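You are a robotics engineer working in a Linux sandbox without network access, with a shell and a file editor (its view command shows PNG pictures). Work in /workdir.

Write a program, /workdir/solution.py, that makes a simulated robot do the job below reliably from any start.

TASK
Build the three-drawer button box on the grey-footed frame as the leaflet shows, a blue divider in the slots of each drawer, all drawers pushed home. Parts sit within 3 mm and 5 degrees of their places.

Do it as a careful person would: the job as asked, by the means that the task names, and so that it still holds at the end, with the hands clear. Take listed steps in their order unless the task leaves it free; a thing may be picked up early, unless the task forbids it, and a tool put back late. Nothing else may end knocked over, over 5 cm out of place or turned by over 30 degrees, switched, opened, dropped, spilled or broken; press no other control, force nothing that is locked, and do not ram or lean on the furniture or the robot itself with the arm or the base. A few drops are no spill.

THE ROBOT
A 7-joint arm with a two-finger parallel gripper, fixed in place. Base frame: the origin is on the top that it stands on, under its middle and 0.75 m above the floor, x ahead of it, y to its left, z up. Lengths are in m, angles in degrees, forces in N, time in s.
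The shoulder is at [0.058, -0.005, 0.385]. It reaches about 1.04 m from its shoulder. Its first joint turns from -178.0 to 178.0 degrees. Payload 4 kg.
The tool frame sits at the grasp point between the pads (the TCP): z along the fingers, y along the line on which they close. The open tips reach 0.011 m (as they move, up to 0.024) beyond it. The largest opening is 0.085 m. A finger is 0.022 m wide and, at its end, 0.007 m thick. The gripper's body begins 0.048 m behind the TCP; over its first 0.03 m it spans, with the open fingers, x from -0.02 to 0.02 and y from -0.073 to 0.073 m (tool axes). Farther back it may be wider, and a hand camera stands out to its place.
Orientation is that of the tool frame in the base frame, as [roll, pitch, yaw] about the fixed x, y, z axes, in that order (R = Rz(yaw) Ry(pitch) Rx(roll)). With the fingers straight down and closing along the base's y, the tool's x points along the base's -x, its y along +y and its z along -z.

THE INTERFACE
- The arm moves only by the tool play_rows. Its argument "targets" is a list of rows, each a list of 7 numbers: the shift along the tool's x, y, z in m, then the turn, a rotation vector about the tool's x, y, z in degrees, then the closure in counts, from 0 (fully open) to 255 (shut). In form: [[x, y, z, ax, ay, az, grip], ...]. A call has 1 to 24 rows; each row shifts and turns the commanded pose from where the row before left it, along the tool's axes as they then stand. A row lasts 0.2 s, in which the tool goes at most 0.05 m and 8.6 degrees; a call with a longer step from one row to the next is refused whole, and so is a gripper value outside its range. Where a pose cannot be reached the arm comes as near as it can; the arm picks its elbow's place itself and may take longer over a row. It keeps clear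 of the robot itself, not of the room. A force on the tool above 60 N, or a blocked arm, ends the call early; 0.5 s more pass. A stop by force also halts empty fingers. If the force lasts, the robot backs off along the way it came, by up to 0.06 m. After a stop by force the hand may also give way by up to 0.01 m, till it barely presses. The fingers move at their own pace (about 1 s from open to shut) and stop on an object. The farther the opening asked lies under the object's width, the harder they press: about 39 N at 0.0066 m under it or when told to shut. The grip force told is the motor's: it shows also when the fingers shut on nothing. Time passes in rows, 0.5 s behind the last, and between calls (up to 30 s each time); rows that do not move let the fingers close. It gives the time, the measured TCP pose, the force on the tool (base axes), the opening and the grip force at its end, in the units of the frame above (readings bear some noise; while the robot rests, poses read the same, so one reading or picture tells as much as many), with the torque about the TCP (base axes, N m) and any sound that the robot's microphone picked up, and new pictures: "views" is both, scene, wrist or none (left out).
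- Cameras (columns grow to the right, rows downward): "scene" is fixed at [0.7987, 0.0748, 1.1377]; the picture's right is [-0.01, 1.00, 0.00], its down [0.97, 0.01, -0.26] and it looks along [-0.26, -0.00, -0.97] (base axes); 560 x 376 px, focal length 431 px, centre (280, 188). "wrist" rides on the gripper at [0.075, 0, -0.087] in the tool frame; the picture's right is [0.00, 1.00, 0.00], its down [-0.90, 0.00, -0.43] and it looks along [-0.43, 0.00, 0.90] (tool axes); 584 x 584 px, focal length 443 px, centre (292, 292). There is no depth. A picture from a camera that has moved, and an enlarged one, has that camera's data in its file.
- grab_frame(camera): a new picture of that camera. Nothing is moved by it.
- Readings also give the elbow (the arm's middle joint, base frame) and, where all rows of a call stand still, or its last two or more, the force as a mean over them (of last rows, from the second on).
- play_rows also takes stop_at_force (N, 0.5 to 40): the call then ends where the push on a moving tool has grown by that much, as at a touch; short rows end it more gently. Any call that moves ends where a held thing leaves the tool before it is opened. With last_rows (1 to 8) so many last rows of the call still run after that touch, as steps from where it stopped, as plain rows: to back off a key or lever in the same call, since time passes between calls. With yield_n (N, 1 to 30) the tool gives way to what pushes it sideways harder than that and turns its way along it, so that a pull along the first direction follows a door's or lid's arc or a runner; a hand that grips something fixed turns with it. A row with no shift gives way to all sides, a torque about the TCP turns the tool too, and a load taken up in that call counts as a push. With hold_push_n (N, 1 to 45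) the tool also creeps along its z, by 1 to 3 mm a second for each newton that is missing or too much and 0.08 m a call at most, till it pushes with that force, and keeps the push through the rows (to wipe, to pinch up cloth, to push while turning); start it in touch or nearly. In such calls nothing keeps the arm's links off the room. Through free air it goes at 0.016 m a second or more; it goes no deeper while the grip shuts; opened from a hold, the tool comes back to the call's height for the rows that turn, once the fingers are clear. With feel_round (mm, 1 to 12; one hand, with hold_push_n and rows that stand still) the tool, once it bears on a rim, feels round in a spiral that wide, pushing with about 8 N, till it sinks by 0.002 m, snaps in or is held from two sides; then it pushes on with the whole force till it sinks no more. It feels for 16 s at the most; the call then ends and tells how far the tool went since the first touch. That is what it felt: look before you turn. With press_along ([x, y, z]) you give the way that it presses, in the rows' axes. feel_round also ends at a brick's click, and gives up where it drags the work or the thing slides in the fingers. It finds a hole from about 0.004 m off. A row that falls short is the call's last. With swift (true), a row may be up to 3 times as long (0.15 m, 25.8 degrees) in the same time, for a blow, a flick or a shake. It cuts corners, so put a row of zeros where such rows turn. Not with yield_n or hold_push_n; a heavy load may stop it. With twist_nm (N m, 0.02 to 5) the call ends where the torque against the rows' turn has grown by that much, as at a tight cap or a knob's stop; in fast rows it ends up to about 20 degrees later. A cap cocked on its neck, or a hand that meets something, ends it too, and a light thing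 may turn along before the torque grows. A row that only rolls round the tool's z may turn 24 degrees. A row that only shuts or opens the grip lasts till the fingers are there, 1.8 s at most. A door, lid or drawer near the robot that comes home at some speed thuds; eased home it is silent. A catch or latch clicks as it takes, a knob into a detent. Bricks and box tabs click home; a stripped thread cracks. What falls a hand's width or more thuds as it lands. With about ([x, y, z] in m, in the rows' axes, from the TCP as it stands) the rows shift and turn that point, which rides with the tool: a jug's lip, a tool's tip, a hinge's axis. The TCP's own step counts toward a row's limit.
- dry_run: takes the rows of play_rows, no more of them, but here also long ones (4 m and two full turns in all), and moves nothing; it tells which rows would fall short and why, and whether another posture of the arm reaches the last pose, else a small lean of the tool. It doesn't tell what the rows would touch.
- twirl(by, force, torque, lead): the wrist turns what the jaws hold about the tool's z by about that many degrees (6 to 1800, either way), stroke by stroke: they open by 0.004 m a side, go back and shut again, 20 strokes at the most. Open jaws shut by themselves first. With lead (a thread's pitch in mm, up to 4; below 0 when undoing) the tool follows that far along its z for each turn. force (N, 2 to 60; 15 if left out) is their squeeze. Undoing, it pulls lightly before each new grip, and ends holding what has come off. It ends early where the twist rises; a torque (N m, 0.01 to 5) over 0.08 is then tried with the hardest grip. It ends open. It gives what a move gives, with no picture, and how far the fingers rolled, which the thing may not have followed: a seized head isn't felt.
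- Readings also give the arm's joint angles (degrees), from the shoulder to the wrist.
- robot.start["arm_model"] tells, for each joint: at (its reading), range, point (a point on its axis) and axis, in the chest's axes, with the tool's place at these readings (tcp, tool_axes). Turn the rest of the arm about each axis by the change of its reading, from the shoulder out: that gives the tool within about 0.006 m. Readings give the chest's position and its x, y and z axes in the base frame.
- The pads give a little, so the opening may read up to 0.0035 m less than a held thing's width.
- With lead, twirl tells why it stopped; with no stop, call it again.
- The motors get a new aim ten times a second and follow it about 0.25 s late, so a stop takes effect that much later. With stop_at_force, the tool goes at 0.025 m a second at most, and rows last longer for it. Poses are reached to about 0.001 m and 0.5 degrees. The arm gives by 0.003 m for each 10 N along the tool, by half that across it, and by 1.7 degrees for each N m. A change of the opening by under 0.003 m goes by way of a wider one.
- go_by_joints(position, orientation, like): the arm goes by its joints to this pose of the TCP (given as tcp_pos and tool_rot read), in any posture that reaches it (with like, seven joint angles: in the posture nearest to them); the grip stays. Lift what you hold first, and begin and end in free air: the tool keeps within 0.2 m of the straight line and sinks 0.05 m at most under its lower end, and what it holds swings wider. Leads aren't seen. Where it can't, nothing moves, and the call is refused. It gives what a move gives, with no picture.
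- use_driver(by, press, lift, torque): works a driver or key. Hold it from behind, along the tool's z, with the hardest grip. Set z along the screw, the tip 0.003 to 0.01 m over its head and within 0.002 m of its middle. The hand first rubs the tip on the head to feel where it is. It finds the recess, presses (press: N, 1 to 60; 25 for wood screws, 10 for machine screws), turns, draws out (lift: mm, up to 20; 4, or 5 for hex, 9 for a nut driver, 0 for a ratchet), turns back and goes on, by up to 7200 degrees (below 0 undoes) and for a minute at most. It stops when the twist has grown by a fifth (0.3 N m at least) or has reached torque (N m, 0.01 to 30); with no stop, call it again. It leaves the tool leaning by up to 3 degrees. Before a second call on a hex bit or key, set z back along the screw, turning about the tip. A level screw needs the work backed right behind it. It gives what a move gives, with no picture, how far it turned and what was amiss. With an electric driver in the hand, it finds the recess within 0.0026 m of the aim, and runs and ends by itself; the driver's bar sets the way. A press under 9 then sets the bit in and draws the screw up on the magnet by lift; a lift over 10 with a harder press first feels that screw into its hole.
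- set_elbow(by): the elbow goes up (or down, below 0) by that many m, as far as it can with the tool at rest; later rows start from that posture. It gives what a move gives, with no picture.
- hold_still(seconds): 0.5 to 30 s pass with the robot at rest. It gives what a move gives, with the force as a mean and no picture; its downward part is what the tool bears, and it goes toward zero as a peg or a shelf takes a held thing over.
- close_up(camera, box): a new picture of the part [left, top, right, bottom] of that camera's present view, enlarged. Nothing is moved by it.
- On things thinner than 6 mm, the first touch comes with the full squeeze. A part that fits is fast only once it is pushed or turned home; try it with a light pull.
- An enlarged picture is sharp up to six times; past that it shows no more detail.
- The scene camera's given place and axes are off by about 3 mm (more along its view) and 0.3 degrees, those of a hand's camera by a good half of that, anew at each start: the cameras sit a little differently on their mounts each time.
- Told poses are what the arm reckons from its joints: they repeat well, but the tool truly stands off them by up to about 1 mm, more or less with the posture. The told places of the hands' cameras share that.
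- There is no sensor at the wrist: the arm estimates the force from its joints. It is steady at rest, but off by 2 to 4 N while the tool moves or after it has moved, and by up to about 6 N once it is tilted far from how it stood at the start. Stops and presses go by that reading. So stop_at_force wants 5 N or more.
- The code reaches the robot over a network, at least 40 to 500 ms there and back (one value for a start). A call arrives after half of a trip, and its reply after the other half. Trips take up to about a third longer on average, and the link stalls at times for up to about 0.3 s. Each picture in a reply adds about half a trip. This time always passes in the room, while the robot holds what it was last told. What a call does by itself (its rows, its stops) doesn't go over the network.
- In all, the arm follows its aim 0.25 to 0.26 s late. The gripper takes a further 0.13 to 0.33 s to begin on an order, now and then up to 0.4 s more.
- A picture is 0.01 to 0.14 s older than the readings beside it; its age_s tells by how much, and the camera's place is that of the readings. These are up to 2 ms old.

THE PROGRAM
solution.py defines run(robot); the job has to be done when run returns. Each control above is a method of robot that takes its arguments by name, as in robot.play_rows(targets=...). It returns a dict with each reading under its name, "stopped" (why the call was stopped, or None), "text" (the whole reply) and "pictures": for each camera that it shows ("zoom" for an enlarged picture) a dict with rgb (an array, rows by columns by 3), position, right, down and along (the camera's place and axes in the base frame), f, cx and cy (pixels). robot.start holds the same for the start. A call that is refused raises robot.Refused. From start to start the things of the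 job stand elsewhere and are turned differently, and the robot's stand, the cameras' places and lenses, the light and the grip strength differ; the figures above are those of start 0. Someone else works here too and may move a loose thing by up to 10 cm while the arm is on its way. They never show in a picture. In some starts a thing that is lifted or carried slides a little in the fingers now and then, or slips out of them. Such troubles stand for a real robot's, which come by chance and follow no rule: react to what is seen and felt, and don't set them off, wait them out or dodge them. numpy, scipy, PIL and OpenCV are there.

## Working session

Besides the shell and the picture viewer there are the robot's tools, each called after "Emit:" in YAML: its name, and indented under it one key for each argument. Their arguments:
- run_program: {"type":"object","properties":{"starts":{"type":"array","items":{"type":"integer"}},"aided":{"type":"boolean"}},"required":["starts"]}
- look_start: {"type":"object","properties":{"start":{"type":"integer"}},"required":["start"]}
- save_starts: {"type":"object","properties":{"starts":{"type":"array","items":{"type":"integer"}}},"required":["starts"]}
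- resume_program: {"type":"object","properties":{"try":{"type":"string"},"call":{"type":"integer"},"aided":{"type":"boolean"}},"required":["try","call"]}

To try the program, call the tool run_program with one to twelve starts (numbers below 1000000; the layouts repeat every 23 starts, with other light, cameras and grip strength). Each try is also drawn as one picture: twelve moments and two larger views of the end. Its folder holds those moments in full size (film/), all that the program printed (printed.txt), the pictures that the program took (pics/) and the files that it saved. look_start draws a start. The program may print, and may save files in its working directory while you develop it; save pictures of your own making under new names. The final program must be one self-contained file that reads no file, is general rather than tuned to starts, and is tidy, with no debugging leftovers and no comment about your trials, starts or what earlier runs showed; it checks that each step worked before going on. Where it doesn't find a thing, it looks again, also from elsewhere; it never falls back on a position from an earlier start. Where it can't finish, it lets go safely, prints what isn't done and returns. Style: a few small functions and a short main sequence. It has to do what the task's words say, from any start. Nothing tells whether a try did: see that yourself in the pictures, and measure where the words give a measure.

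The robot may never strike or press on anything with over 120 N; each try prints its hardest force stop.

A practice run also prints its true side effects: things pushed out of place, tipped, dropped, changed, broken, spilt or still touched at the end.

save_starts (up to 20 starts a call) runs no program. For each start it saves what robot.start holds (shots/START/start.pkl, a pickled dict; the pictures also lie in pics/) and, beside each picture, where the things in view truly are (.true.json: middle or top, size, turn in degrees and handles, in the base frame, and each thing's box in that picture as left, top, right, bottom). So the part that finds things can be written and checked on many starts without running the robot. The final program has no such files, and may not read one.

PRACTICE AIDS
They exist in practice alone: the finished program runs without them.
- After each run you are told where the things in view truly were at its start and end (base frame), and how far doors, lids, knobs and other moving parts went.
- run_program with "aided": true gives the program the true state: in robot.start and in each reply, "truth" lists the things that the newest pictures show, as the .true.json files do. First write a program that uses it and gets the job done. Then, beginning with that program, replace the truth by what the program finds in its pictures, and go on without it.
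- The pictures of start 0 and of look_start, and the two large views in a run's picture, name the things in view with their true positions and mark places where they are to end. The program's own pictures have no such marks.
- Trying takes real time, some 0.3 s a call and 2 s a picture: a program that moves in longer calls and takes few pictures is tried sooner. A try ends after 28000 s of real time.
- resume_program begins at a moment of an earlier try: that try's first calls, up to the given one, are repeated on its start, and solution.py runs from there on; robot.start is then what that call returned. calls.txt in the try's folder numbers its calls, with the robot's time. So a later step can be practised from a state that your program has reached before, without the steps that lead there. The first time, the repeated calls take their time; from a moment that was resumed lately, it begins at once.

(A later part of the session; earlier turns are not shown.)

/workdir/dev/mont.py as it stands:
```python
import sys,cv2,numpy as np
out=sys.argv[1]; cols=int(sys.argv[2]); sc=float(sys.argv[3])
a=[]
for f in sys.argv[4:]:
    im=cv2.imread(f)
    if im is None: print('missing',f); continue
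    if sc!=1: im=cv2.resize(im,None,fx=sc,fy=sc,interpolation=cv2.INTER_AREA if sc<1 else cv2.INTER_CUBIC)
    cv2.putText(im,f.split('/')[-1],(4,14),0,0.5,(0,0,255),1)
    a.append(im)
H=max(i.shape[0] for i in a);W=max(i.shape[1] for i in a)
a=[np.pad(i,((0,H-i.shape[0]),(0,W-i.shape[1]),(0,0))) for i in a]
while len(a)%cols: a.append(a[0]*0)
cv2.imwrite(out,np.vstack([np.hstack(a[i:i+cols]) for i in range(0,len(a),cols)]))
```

View /workdir/dev/a.png

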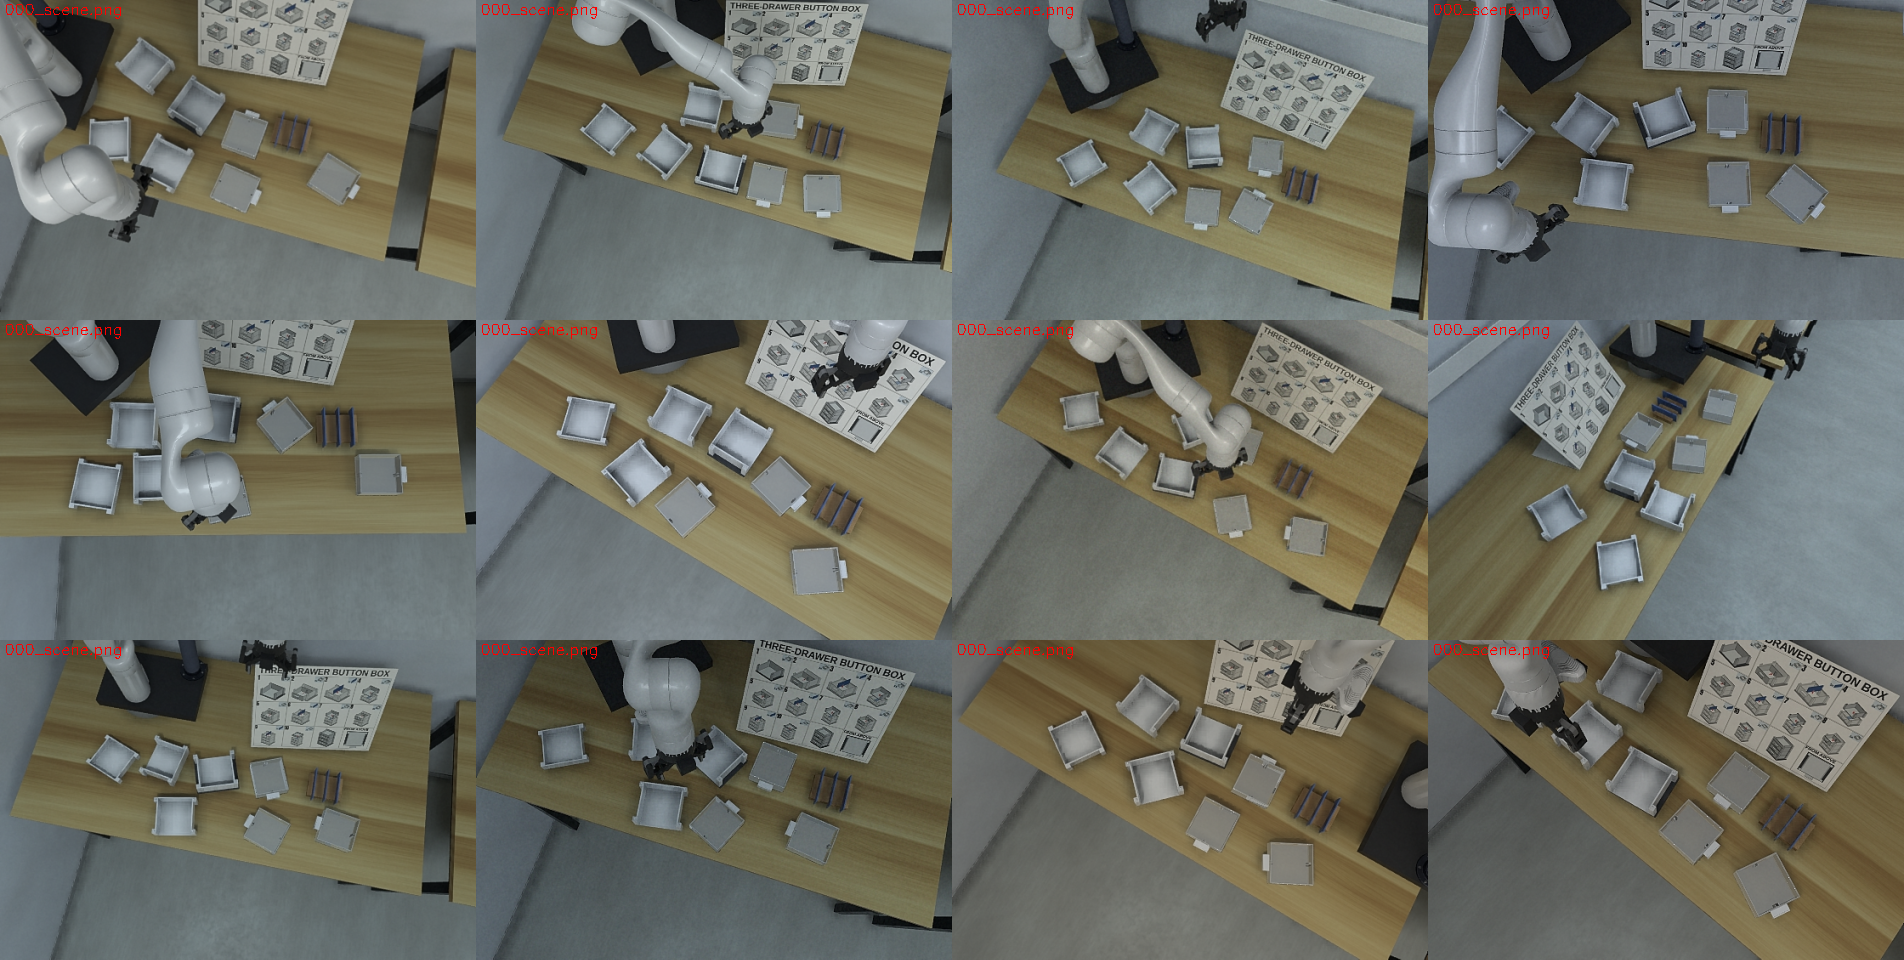

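View /workdir/dev/b.png

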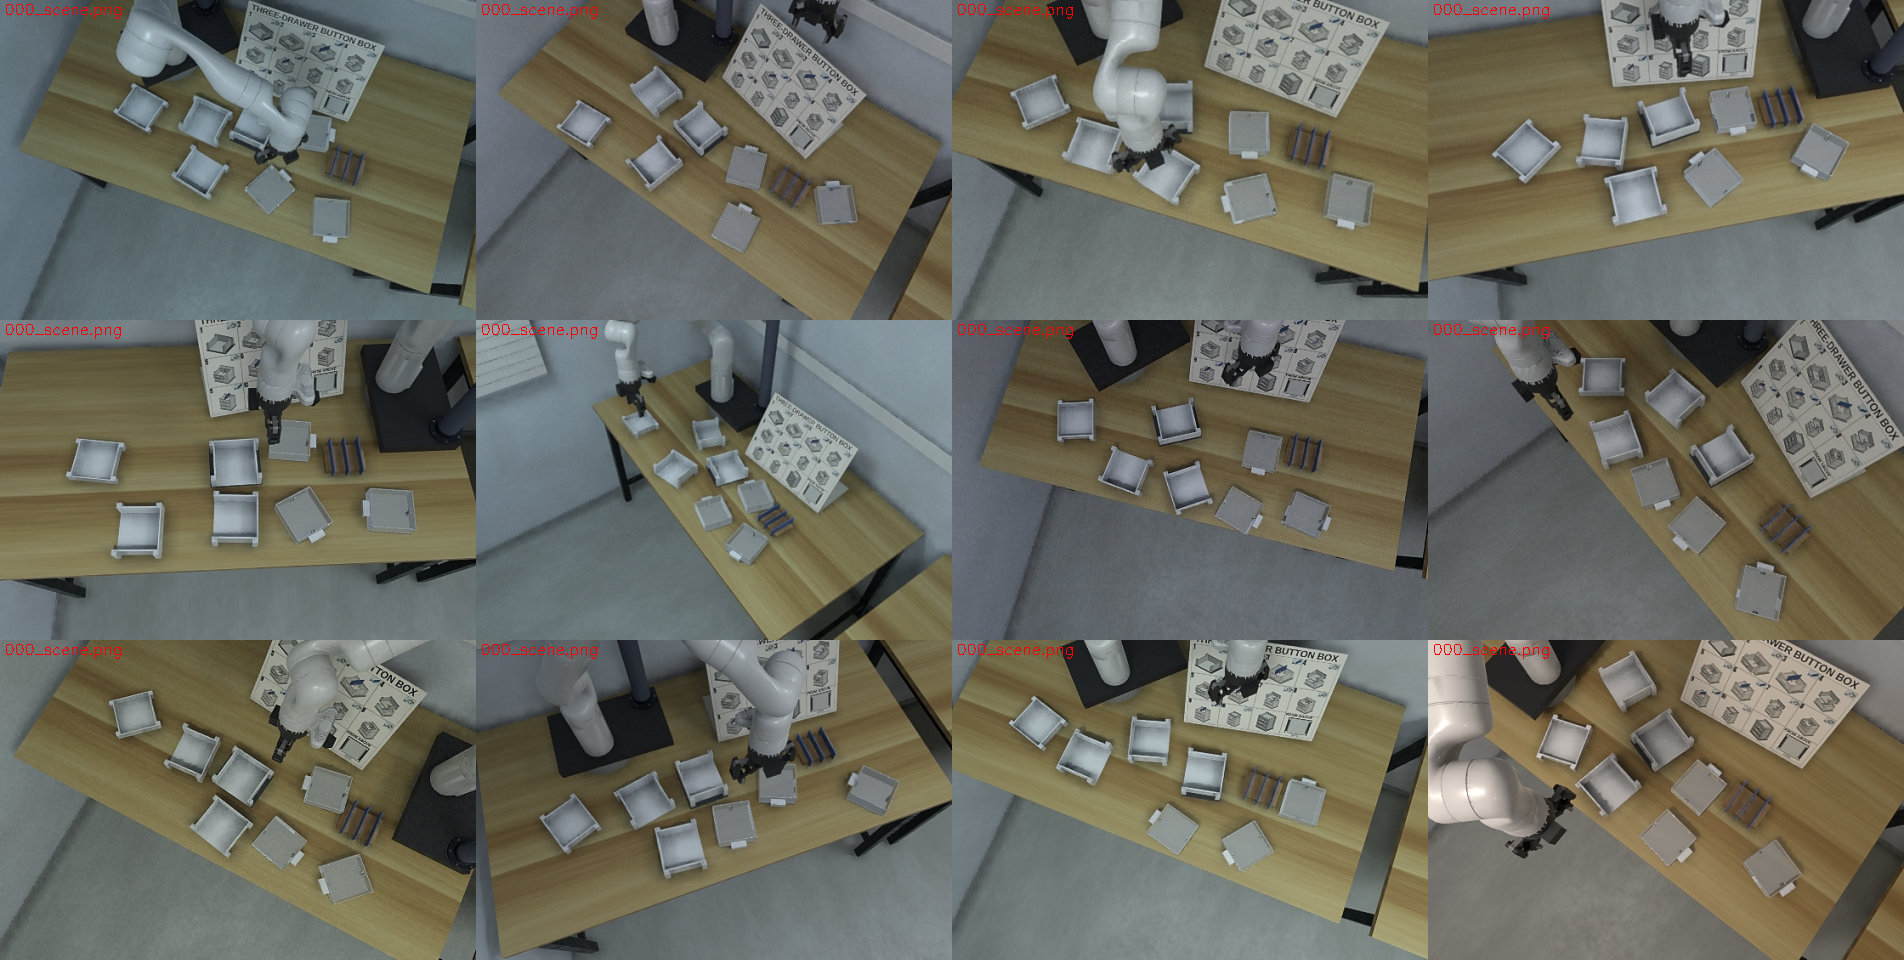

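```bash
cd /workdir; python3 dev/mont.py dev/a.png 4 0.8 runs/008_start0/{dhandle_pre,dhandle_held,dfront_pre,dfront_held,fside_pre,fside_at,div_pre,div_held}.png runs/005_start0/{g1,d1,t1,v1}.png; cat runs/008_start0/printed.txt | grep -v '^[a-z_ ]*:' | cut -c1-260 | head -60; python3 - <<'E'
import json,glob
for s in range(23):
    t=json.load(open(f'/workdir/shots/{s}/pics/000_scene.true.json'))['things']
    print(s,' | '.join(f"{x['name'].replace('white ','').replace('frosted ','').replace('blue ','')[:4] if 'white drawer' not in x['name'] else 'fram'} {x['centre'][0]:.2f},{x['centre'][1]:.2f},{x['yaw']:.0f}" for x in t))
E
```

```text
start 0.0 [0.4756, -0.3124, 0.2696] [180.0, -0.1, -180.0] [0.0, 0.0, 0.0] [0.0, 0.0, 0.0] 0.0853 0.1 [-26.6, 35.7, 17.5, 83.5, -11.3, 62.5, -133.8] None
flat 5.6 [0.7801, 0.0499, 0.5003] [-178.7, 78.0, -178.8] [-4.5, 4.1, 1.9] [0.04, 0.39, -0.5] 0.0853 0.1 [-17.0, 29.6, -34.1, 103.7, -29.6, -34.4, -141.2] None
grip0 7.2 [0.7801, 0.0498, 0.5001] [-178.8, 78.0, -178.9] [-4.6, 4.2, 1.7] [0.01, 0.25, -0.53] 0.0853 0.0 [-17.0, 29.6, -34.1, 103.7, -29.5, -34.4, -141.2] None
grip100 9.9 [0.78, 0.05, 0.5004] [179.7, 78.0, 179.7] [-4.5, 3.8, 2.2] [-0.09, 0.32, -0.3] 0.0525 0.1 [-17.2, 29.6, -34.3, 103.8, -29.5, -34.4, -141.5] None
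grip150 12.1 [0.78, 0.05, 0.5004] [179.7, 78.0, 179.7] [-4.7, 3.8, 2.3] [-0.04, 0.35, -0.42] 0.0353 0.0 [-17.2, 29.6, -34.3, 103.8, -29.5, -34.4, -141.5] None
grip180 14.1 [0.78, 0.05, 0.5004] [179.7, 78.0, 179.7] [-4.6, 3.9, 2.2] [-0.04, 0.4, -0.35] 0.0252 0.0 [-17.2, 29.6, -34.3, 103.8, -29.4, -34.4, -141.5] None
grip200 16.1 [0.78, 0.05, 0.5003] [179.7, 78.0, 179.7] [-4.6, 3.7, 2.3] [-0.03, 0.57, -0.37] 0.0185 0.1 [-17.2, 29.6, -34.3, 103.8, -29.4, -34.4, -141.5] None
grip215 18.8 [0.78, 0.05, 0.5003] [179.7, 78.0, 179.7] [-4.8, 3.8, 2.6] [0.0, 0.6, -0.37] 0.0137 0.0 [-17.2, 29.6, -34.3, 103.8, -29.4, -34.4, -141.5] None
grip230 21.2 [0.78, 0.05, 0.5003] [179.7, 78.0, 179.7] [-4.9, 4.0, 2.7] [-0.01, 0.49, -0.43] 0.0088 0.1 [-17.2, 29.6, -34.3, 103.8, -29.4, -34.4, -141.5] None
grip255 23.2 [0.78, 0.05, 0.5003] [179.7, 78.0, 179.7] [-5.0, 4.0, 2.6] [0.05, 0.52, -0.43] 0.0 31.0 [-17.2, 29.6, -34.3, 103.8, -29.4, -34.4, -141.5] None
rolled 27.7 [0.7795, 0.0498, 0.5] [102.1, 0.2, 89.9] [-2.8, 3.7, 1.7] [-0.06, 0.57, -0.43] 0.0 31.6 [-36.9, 67.4, -97.0, 103.2, -37.0, -68.8, -173.7] None
dfront down 42.0 [0.5429, -0.0886, 0.0462] [-179.9, 0.0, 121.4] [-1.4, 0.6, -0.3] [0.12, -0.15, -0.07] 0.0181 0.0 [-44.5, 76.3, -64.2, 96.0, -102.4, -63.6, -104.1] None
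dfront shut 44.4 [0.543, -0.0886, 0.0463] [-180.0, 0.0, 121.3] [-1.2, 0.4, -0.2] [0.12, -0.11, -0.12] 0.0027 33.9 [-44.5, 76.3, -64.2, 96.0, -102.4, -63.6, -104.1] None
joints allow a turn about the tool's z of: [120.0, -280.0]
dfront up 47.4 [0.5427, -0.0889, 0.165] [-179.9, 0.0, 121.3] [-0.9, 1.0, -0.2] [0.08, 0.13, 0.08] 0.0027 33.8 [-46.8, 65.9, -73.0, 94.3, -114.0, -72.9, -98.8] None
dfront back 50.7 [0.5424, -0.0885, 0.0462] [180.0, -0.2, 121.2] [0.3, 1.3, -0.8] [-0.15, 0.24, 0.0] 0.0027 33.4 [-44.4, 75.9, -63.6, 96.0, -103.0, -62.9, -103.9] None
dfront off 53.7 [0.5435, -0.0886, 0.2461] [180.0, -0.2, 121.2] [-0.9, 1.5, -1.0] [-0.11, 0.11, 0.1] 0.0181 0.0 [-47.9, 59.6, -78.4, 89.5, -121.2, -80.2, -94.6] None
dhandle down 64.8 [0.511, -0.0644, 0.0343] [-179.8, -0.1, 31.2] [-0.9, 1.2, -0.3] [-0.11, 0.06, 0.21] 0.0615 0.1 [-17.3, 54.7, -13.6, 104.3, -152.8, -24.2, -164.5] None
dhandle shut 68.1 [0.511, -0.0644, 0.0344] [-179.8, -0.1, 31.2] [-1.1, 1.2, -0.3] [-0.05, 0.06, 0.18] 0.0441 37.9 [-17.4, 54.7, -13.6, 104.2, -152.8, -24.2, -164.5] None
joints allow a turn about the tool's z of: [30.0, -360.0]
dhandle up 71.2 [0.5109, -0.065, 0.1531] [-179.8, -0.1, 31.2] [-1.2, 0.3, -2.8] [0.05, 0.06, 0.0] 0.0441 38.0 [-22.3, 41.2, -21.1, 103.0, -158.5, -39.8, -159.5] None
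dhandle back 74.5 [0.5109, -0.0648, 0.0345] [-179.9, -0.1, 31.1] [-1.2, 0.2, -1.3] [0.02, 0.0, 0.16] 0.0441 38.0 [-17.1, 54.6, -13.2, 104.3, -153.4, -24.1, -164.1] None
dhandle off 77.7 [0.5118, -0.0643, 0.2336] [180.0, 0.1, 31.1] [-1.1, 0.5, 0.6] [0.15, 0.06, 0.01] 0.0619 0.1 [-24.9, 33.7, -25.3, 98.5, -162.4, -51.8, -156.6] None
fside down 87.5 [0.3335, -0.0117, 0.0504] [-179.9, 0.0, 61.9] [-0.8, 1.3, 0.4] [-0.15, -0.06, 0.08] 0.0181 0.1 [4.2, 47.0, 9.3, 139.5, -131.5, 9.1, -164.1] None
fside shut 90.0 [0.3338, -0.0114, 0.0505] [180.0, -0.1, 61.9] [-0.6, 2.4, -0.9] [-0.16, 0.3, 0.05] 0.004 35.3 [4.3, 47.0, 9.4, 139.5, -131.5, 9.3, -164.1] None
joints allow a turn about the tool's z of: [50.0, -360.0]
fside up 92.7 [0.3339, -0.0118, 0.1693] [180.0, 0.0, 61.9] [0.0, 0.4, -0.1] [-0.08, 0.33, 0.0] 0.0 30.8 [-23.5, 25.6, -26.8, 135.8, -151.2, -23.7, -145.8] stopped in row 1: the held thing left the tool; the commanded pose is now the measured one
STOP stopped in row 6: the force on the tool passed its limit at 60 N (the readings are from after the stop); the commanded pose is now the measured one
STOP stopped in row 5: the force on the tool passed its limit at 61 N (the readings are from after the stop); the commanded pose is now the measured one
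fside back 96.8 [0.3331, -0.0124, 0.0681] [179.4, 0.0, 62.0] [-1.0, 0.9, 0.3] [-0.08, -0.03, 0.06] 0.0 0.6 [1.5, 43.2, 5.2, 140.2, -139.4, 5.0, -156.2] stopped in row 5: the force on the tool passed its limit at 61 N (the readings are from after the stop); the
fside off 100.3 [0.3344, -0.011, 0.2492] [179.5, 0.0, 61.9] [-0.6, 1.4, -0.6] [-0.09, 0.12, -0.11] 0.0181 0.0 [-37.3, 13.6, -41.0, 129.4, -166.0, -40.6, -131.7] None
fback down 110.5 [0.2571, -0.0362, 0.1946] [-179.9, -0.5, 152.1] [-0.2, 0.8, 0.6] [0.06, 0.27, 0.12] 0.0181 0.1 [-67.0, 42.7, -85.6, 145.0, -119.9, -50.9, -93.0] None
fback shut 112.8 [0.2571, -0.0362, 0.1946] [-179.9, -0.5, 152.1] [-0.4, 0.7, 0.4] [0.09, 0.29, 0.21] 0.0 31.6 [-67.0, 42.7, -85.6, 145.0, -119.9, -50.9, -93.0] None
joints allow a turn about the tool's z of: [130.0, -290.0]
fback up 114.8 [0.2579, -0.0368, 0.1921] [-179.9, -0.5, 152.1] [-0.6, 1.2, 1.7] [0.09, 0.21, 0.0] 0.0 31.3 [-66.6, 43.8, -85.6, 145.1, -118.8, -51.6, -94.2] None
fback back 118.0 [0.2611, -0.0375, 0.1793] [-179.7, -1.0, 152.1] [-0.5, 0.0, 1.5] [0.26, 0.09, 0.02] 0.0 31.9 [-63.9, 50.3, -86.0, 145.2, -113.9, -56.4, -100.0] None
fback off 120.4 [0.2554, -0.0361, 0.2497] [179.9, 0.0, 152.1] [-0.2, 1.1, -0.7] [-0.06, 0.02, 0.01] 0.0181 0.0 [-76.6, 44.7, -105.2, 139.7, -131.5, -64.8, -87.8] None
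div down 130.9 [0.5642, 0.2778, 0.0486] [180.0, 0.1, 135.1] [0.8, 2.2, -0.5] [-0.16, 0.46, 0.06] 0.0181 0.1 [5.8, 71.6, -48.7, 76.7, -122.3, -57.5, -110.7] None
div shut 133.4 [0.5641, 0.2777, 0.0484] [180.0, 0.1, 135.1] [0.5, 2.0, -0.7] [-0.16, 0.29, 0.0] 0.0027 33.0 [5.8, 71.6, -48.6, 76.7, -122.3, -57.5, -110.7] None
joints allow a turn about the tool's z of: [90.0, -290.0]
div up 136.4 [0.5637, 0.278, 0.1679] [-180.0, 0.1, 135.1] [-1.4, -0.6, -0.9] [0.2, 0.05, -0.04] 0.0027 33.8 [3.9, 61.7, -54.7, 74.9, -129.3, -68.4, -106.8] None
div back 139.6 [0.5647, 0.2766, 0.0486] [179.8, -0.2, 135.0] [-1.2, 0.6, 0.1] [-0.15, 0.13, 0.03] 0.0027 33.3 [5.3, 71.7, -49.1, 76.8, -122.1, -57.5, -110.6] None
div off 142.3 [0.5639, 0.2789, 0.2481] [-179.9, -0.1, 135.1] [-1.5, 1.2, -1.1] [-0.07, 0.07, -0.02] 0.0181 0.1 [3.6, 56.6, -58.6, 69.7, -133.3, -77.5, -103.6] None
0 grey 0.45,0.13,-33 | fram 0.28,0.01,152 | fram 0.25,-0.19,133 | top  0.08,-0.29,-152 | draw 0.65,0.38,-132 | divi 0.54,0.25,45 | draw 0.56,-0.03,-59 | divi 0.56,0.28,45 | draw 0.71,0.15,7 | divi 0.59,0.31,45
1 grey 0.44,0.05,73 | fram 0.24,0.14,-22 | fram 0.40,-0.15,79 | top  0.21,-0.12,109 | draw 0.61,0.01,175 | divi 0.70,0.05,0 | draw 0.63,-0.17,81 | divi 0.74,0.05,0 | draw 0.91,-0.06,72 | divi 0.79,0.05,0
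2 grey 0.52,-0.04,-134 | fram 0.30,0.01,-41 | fram 0.38,-0.18,-67 | top  0.22,-0.31,-157 | draw 0.47,0.22,143 | divi 0.57,0.28,45 | draw 0.64,0.06,49 | divi 0.60,0.31,45 | draw 0.75,0.20,61 | divi 0.63,0.34,45 | leaf 0.27,0.34,60
3 grey 0.43,0.25,158 | fram 0.30,0.12,35 | fram 0.48,0.02,16 | top  0.29,-0.17,97 | draw 0.56,0.43,55 | divi 0.68,0.46,45 | draw 0.70,0.29,-145 | divi 0.70,0.49,45 | draw 0.63,0.14,58 | divi 0.73,0.52,45 | leaf 0.40,0.59,39
4 grey 0.39,0.12,-108 | fram 0.27,-0.06,17 | fram 0.44,-0.12,44 | top  0.15,-0.27,-76 | draw 0.49,0.27,50 | divi 0.61,0.32,45 | draw 0.65,0.13,52 | divi 0.63,0.35,45 | draw 0.79,0.27,100 | divi 0.66,0.38,45
5 grey 0.36,0.12,37 | fram 0.22,-0.05,43 | fram 0.37,-0.11,137 | top  0.27,-0.25,126 | draw 0.51,0.25,-98 | divi 0.61,0.32,45 | draw 0.55,-0.03,-33 | divi 0.63,0.35,45 | draw 0.81,0.34,135 | divi 0.66,0.38,45
6 grey 0.39,0.15,132 | fram 0.27,0.01,48 | fram 0.40,-0.15,118 | top  0.21,-0.25,65 | draw 0.54,0.22,118 | divi 0.61,0.32,45 | draw 0.52,-0.03,-152 | divi 0.63,0.35,45 | draw 0.77,0.25,169 | divi 0.66,0.38,45 | leaf 0.29,0.43,44
7 grey 0.44,0.04,-118 | fram 0.28,0.15,-84 | fram 0.31,-0.12,128 | top  0.11,-0.23,85 | draw 0.40,0.28,54 | divi 0.54,0.39,45 | draw 0.63,0.18,82 | divi 0.56,0.42,45 | draw 0.76,0.39,-27 | divi 0.59,0.45,45
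8 grey 0.54,0.24,-172 | fram 0.77,0.12,156 | fram 0.57,0.41,-81 | top  0.79,0.38,-138 | draw 0.37,0.18,90 | divi 0.24,0.20,180 | draw 0.35,0.37,-68 | divi 0.20,0.20,180 | draw 0.10,0.37,-75 | divi 0.17,0.20,180
9 grey 0.28,0.32,-72 | fram 0.27,0.13,-10 | fram 0.45,0.22,101 | top  0.29,-0.05,68 | draw 0.27,0.50,111 | divi 0.25,0.66,90 | draw 0.44,0.52,-18 | divi 0.25,0.69,90 | draw 0.39,0.74,-9 | divi 0.25,0.73,90 | leaf 0.02,0.61,99
10 grey 0.38,0.10,18 | fram 0.24,-0.05,62 | fram 0.44,-0.12,54 | top  0.13,-0.31,-107 | draw 0.49,0.22,40 | divi 0.61,0.32,45 | draw 0.56,0.01,-160 | divi 0.63,0.35,45 | draw 0.72,0.21,-53 | divi 0.66,0.38,45
11 grey 0.62,0.12,6 | fram 0.82,0.13,173 | fram 0.69,0.31,-135 | top  0.95,0.33,-33 | draw 0.44,0.16,3 | divi 0.29,0.15,180 | draw 0.48,0.35,-178 | divi 0.26,0.15,180 | draw 0.26,0.33,118 | divi 0.21,0.15,180 | leaf 0.52,-0.12,-164
12 grey 0.40,0.29,99 | fram 0.20,0.08,102 | fram 0.39,0.10,178 | top  0.43,-0.11,-63 | draw 0.26,0.48,90 | divi 0.25,0.60,90 | draw 0.42,0.48,177 | divi 0.25,0.65,90 | draw 0.42,0.70,154 | divi 0.25,0.69,90
13 grey 0.38,0.14,-51 | fram 0.30,0.00,38 | fram 0.45,-0.09,-148 | top  0.15,-0.17,-146 | draw 0.49,0.31,145 | divi 0.61,0.32,45 | draw 0.59,0.10,-163 | divi 0.63,0.35,45 | draw 0.77,0.22,59 | divi 0.66,0.38,45 | leaf 0.28,0.36,43
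14 grey 0.26,0.29,-104 | fram 0.23,0.08,76 | fram 0.44,0.24,-15 | top  0.47,-0.05,94 | draw 0.27,0.49,-70 | divi 0.25,0.60,90 | draw 0.46,0.57,-83 | divi 0.25,0.65,90 | draw 0.21,0.79,-53 | divi 0.25,0.69,90 | leaf -0.01,0.46,77
15 grey 0.34,0.06,152 | fram 0.52,-0.04,29 | fram 0.35,-0.18,45 | top  0.14,-0.27,-92 | draw 0.53,0.21,60 | divi 0.61,0.32,45 | draw 0.68,0.11,-15 | divi 0.63,0.35,45 | draw 0.82,0.35,47 | divi 0.66,0.38,45
16 grey 0.53,0.18,10 | fram 0.72,0.22,74 | fram 0.66,0.39,-177 | top  0.94,0.20,-140 | draw 0.35,0.19,179 | divi 0.24,0.20,180 | draw 0.45,0.36,28 | divi 0.20,0.20,180 | draw 0.15,0.36,137 | divi 0.17,0.20,180 | leaf 0.45,-0.04,174
17 grey 0.52,0.21,-179 | fram 0.79,0.40,88 | fram 0.53,0.37,86 | top  0.92,0.18,-9 | draw 0.35,0.14,-98 | divi 0.24,0.20,180 | draw 0.34,0.38,-154 | divi 0.20,0.20,180 | draw 0.11,0.37,83 | divi 0.17,0.20,180 | leaf 0.40,-0.08,-171
18 grey 0.26,0.33,167 | fram 0.20,0.11,-111 | fram 0.43,0.21,106 | top  0.42,-0.14,89 | draw 0.24,0.50,-18 | divi 0.25,0.60,90 | draw 0.43,0.47,-12 | divi 0.25,0.65,90 | draw 0.41,0.67,108 | divi 0.25,0.69,90
19 grey 0.33,0.04,-108 | fram 0.54,-0.04,167 | fram 0.39,-0.18,-141 | top  0.14,-0.24,152 | draw 0.56,0.22,46 | divi 0.61,0.32,45 | draw 0.69,0.07,118 | divi 0.63,0.35,45 | draw 0.81,0.24,125 | divi 0.66,0.38,45 | leaf 0.28,0.38,48
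20 grey 0.24,0.38,-10 | fram 0.22,0.14,95 | fram 0.44,0.13,69 | top  0.34,-0.07,139 | draw 0.45,0.32,158 | divi 0.25,0.60,90 | draw 0.44,0.48,96 | divi 0.25,0.65,90 | draw 0.42,0.72,-56 | divi 0.25,0.69,90
21 grey 0.58,0.24,172 | fram 0.75,0.24,93 | fram 0.56,0.40,169 | top  0.97,0.21,43 | draw 0.34,0.16,100 | divi 0.24,0.20,-180 | draw 0.38,0.37,-103 | divi 0.20,0.20,-180 | draw 0.19,0.38,135 | divi 0.17,0.20,-180 | leaf 0.46,-0.08,172
22 grey 0.24,0.26,-178 | fram 0.25,0.08,102 | fram 0.43,0.14,175 | top  0.24,-0.15,-158 | draw 0.34,0.48,68 | divi 0.25,0.60,90 | draw 0.42,0.31,80 | divi 0.25,0.65,90 | draw 0.44,0.74,-49 | divi 0.25,0.69,90
```

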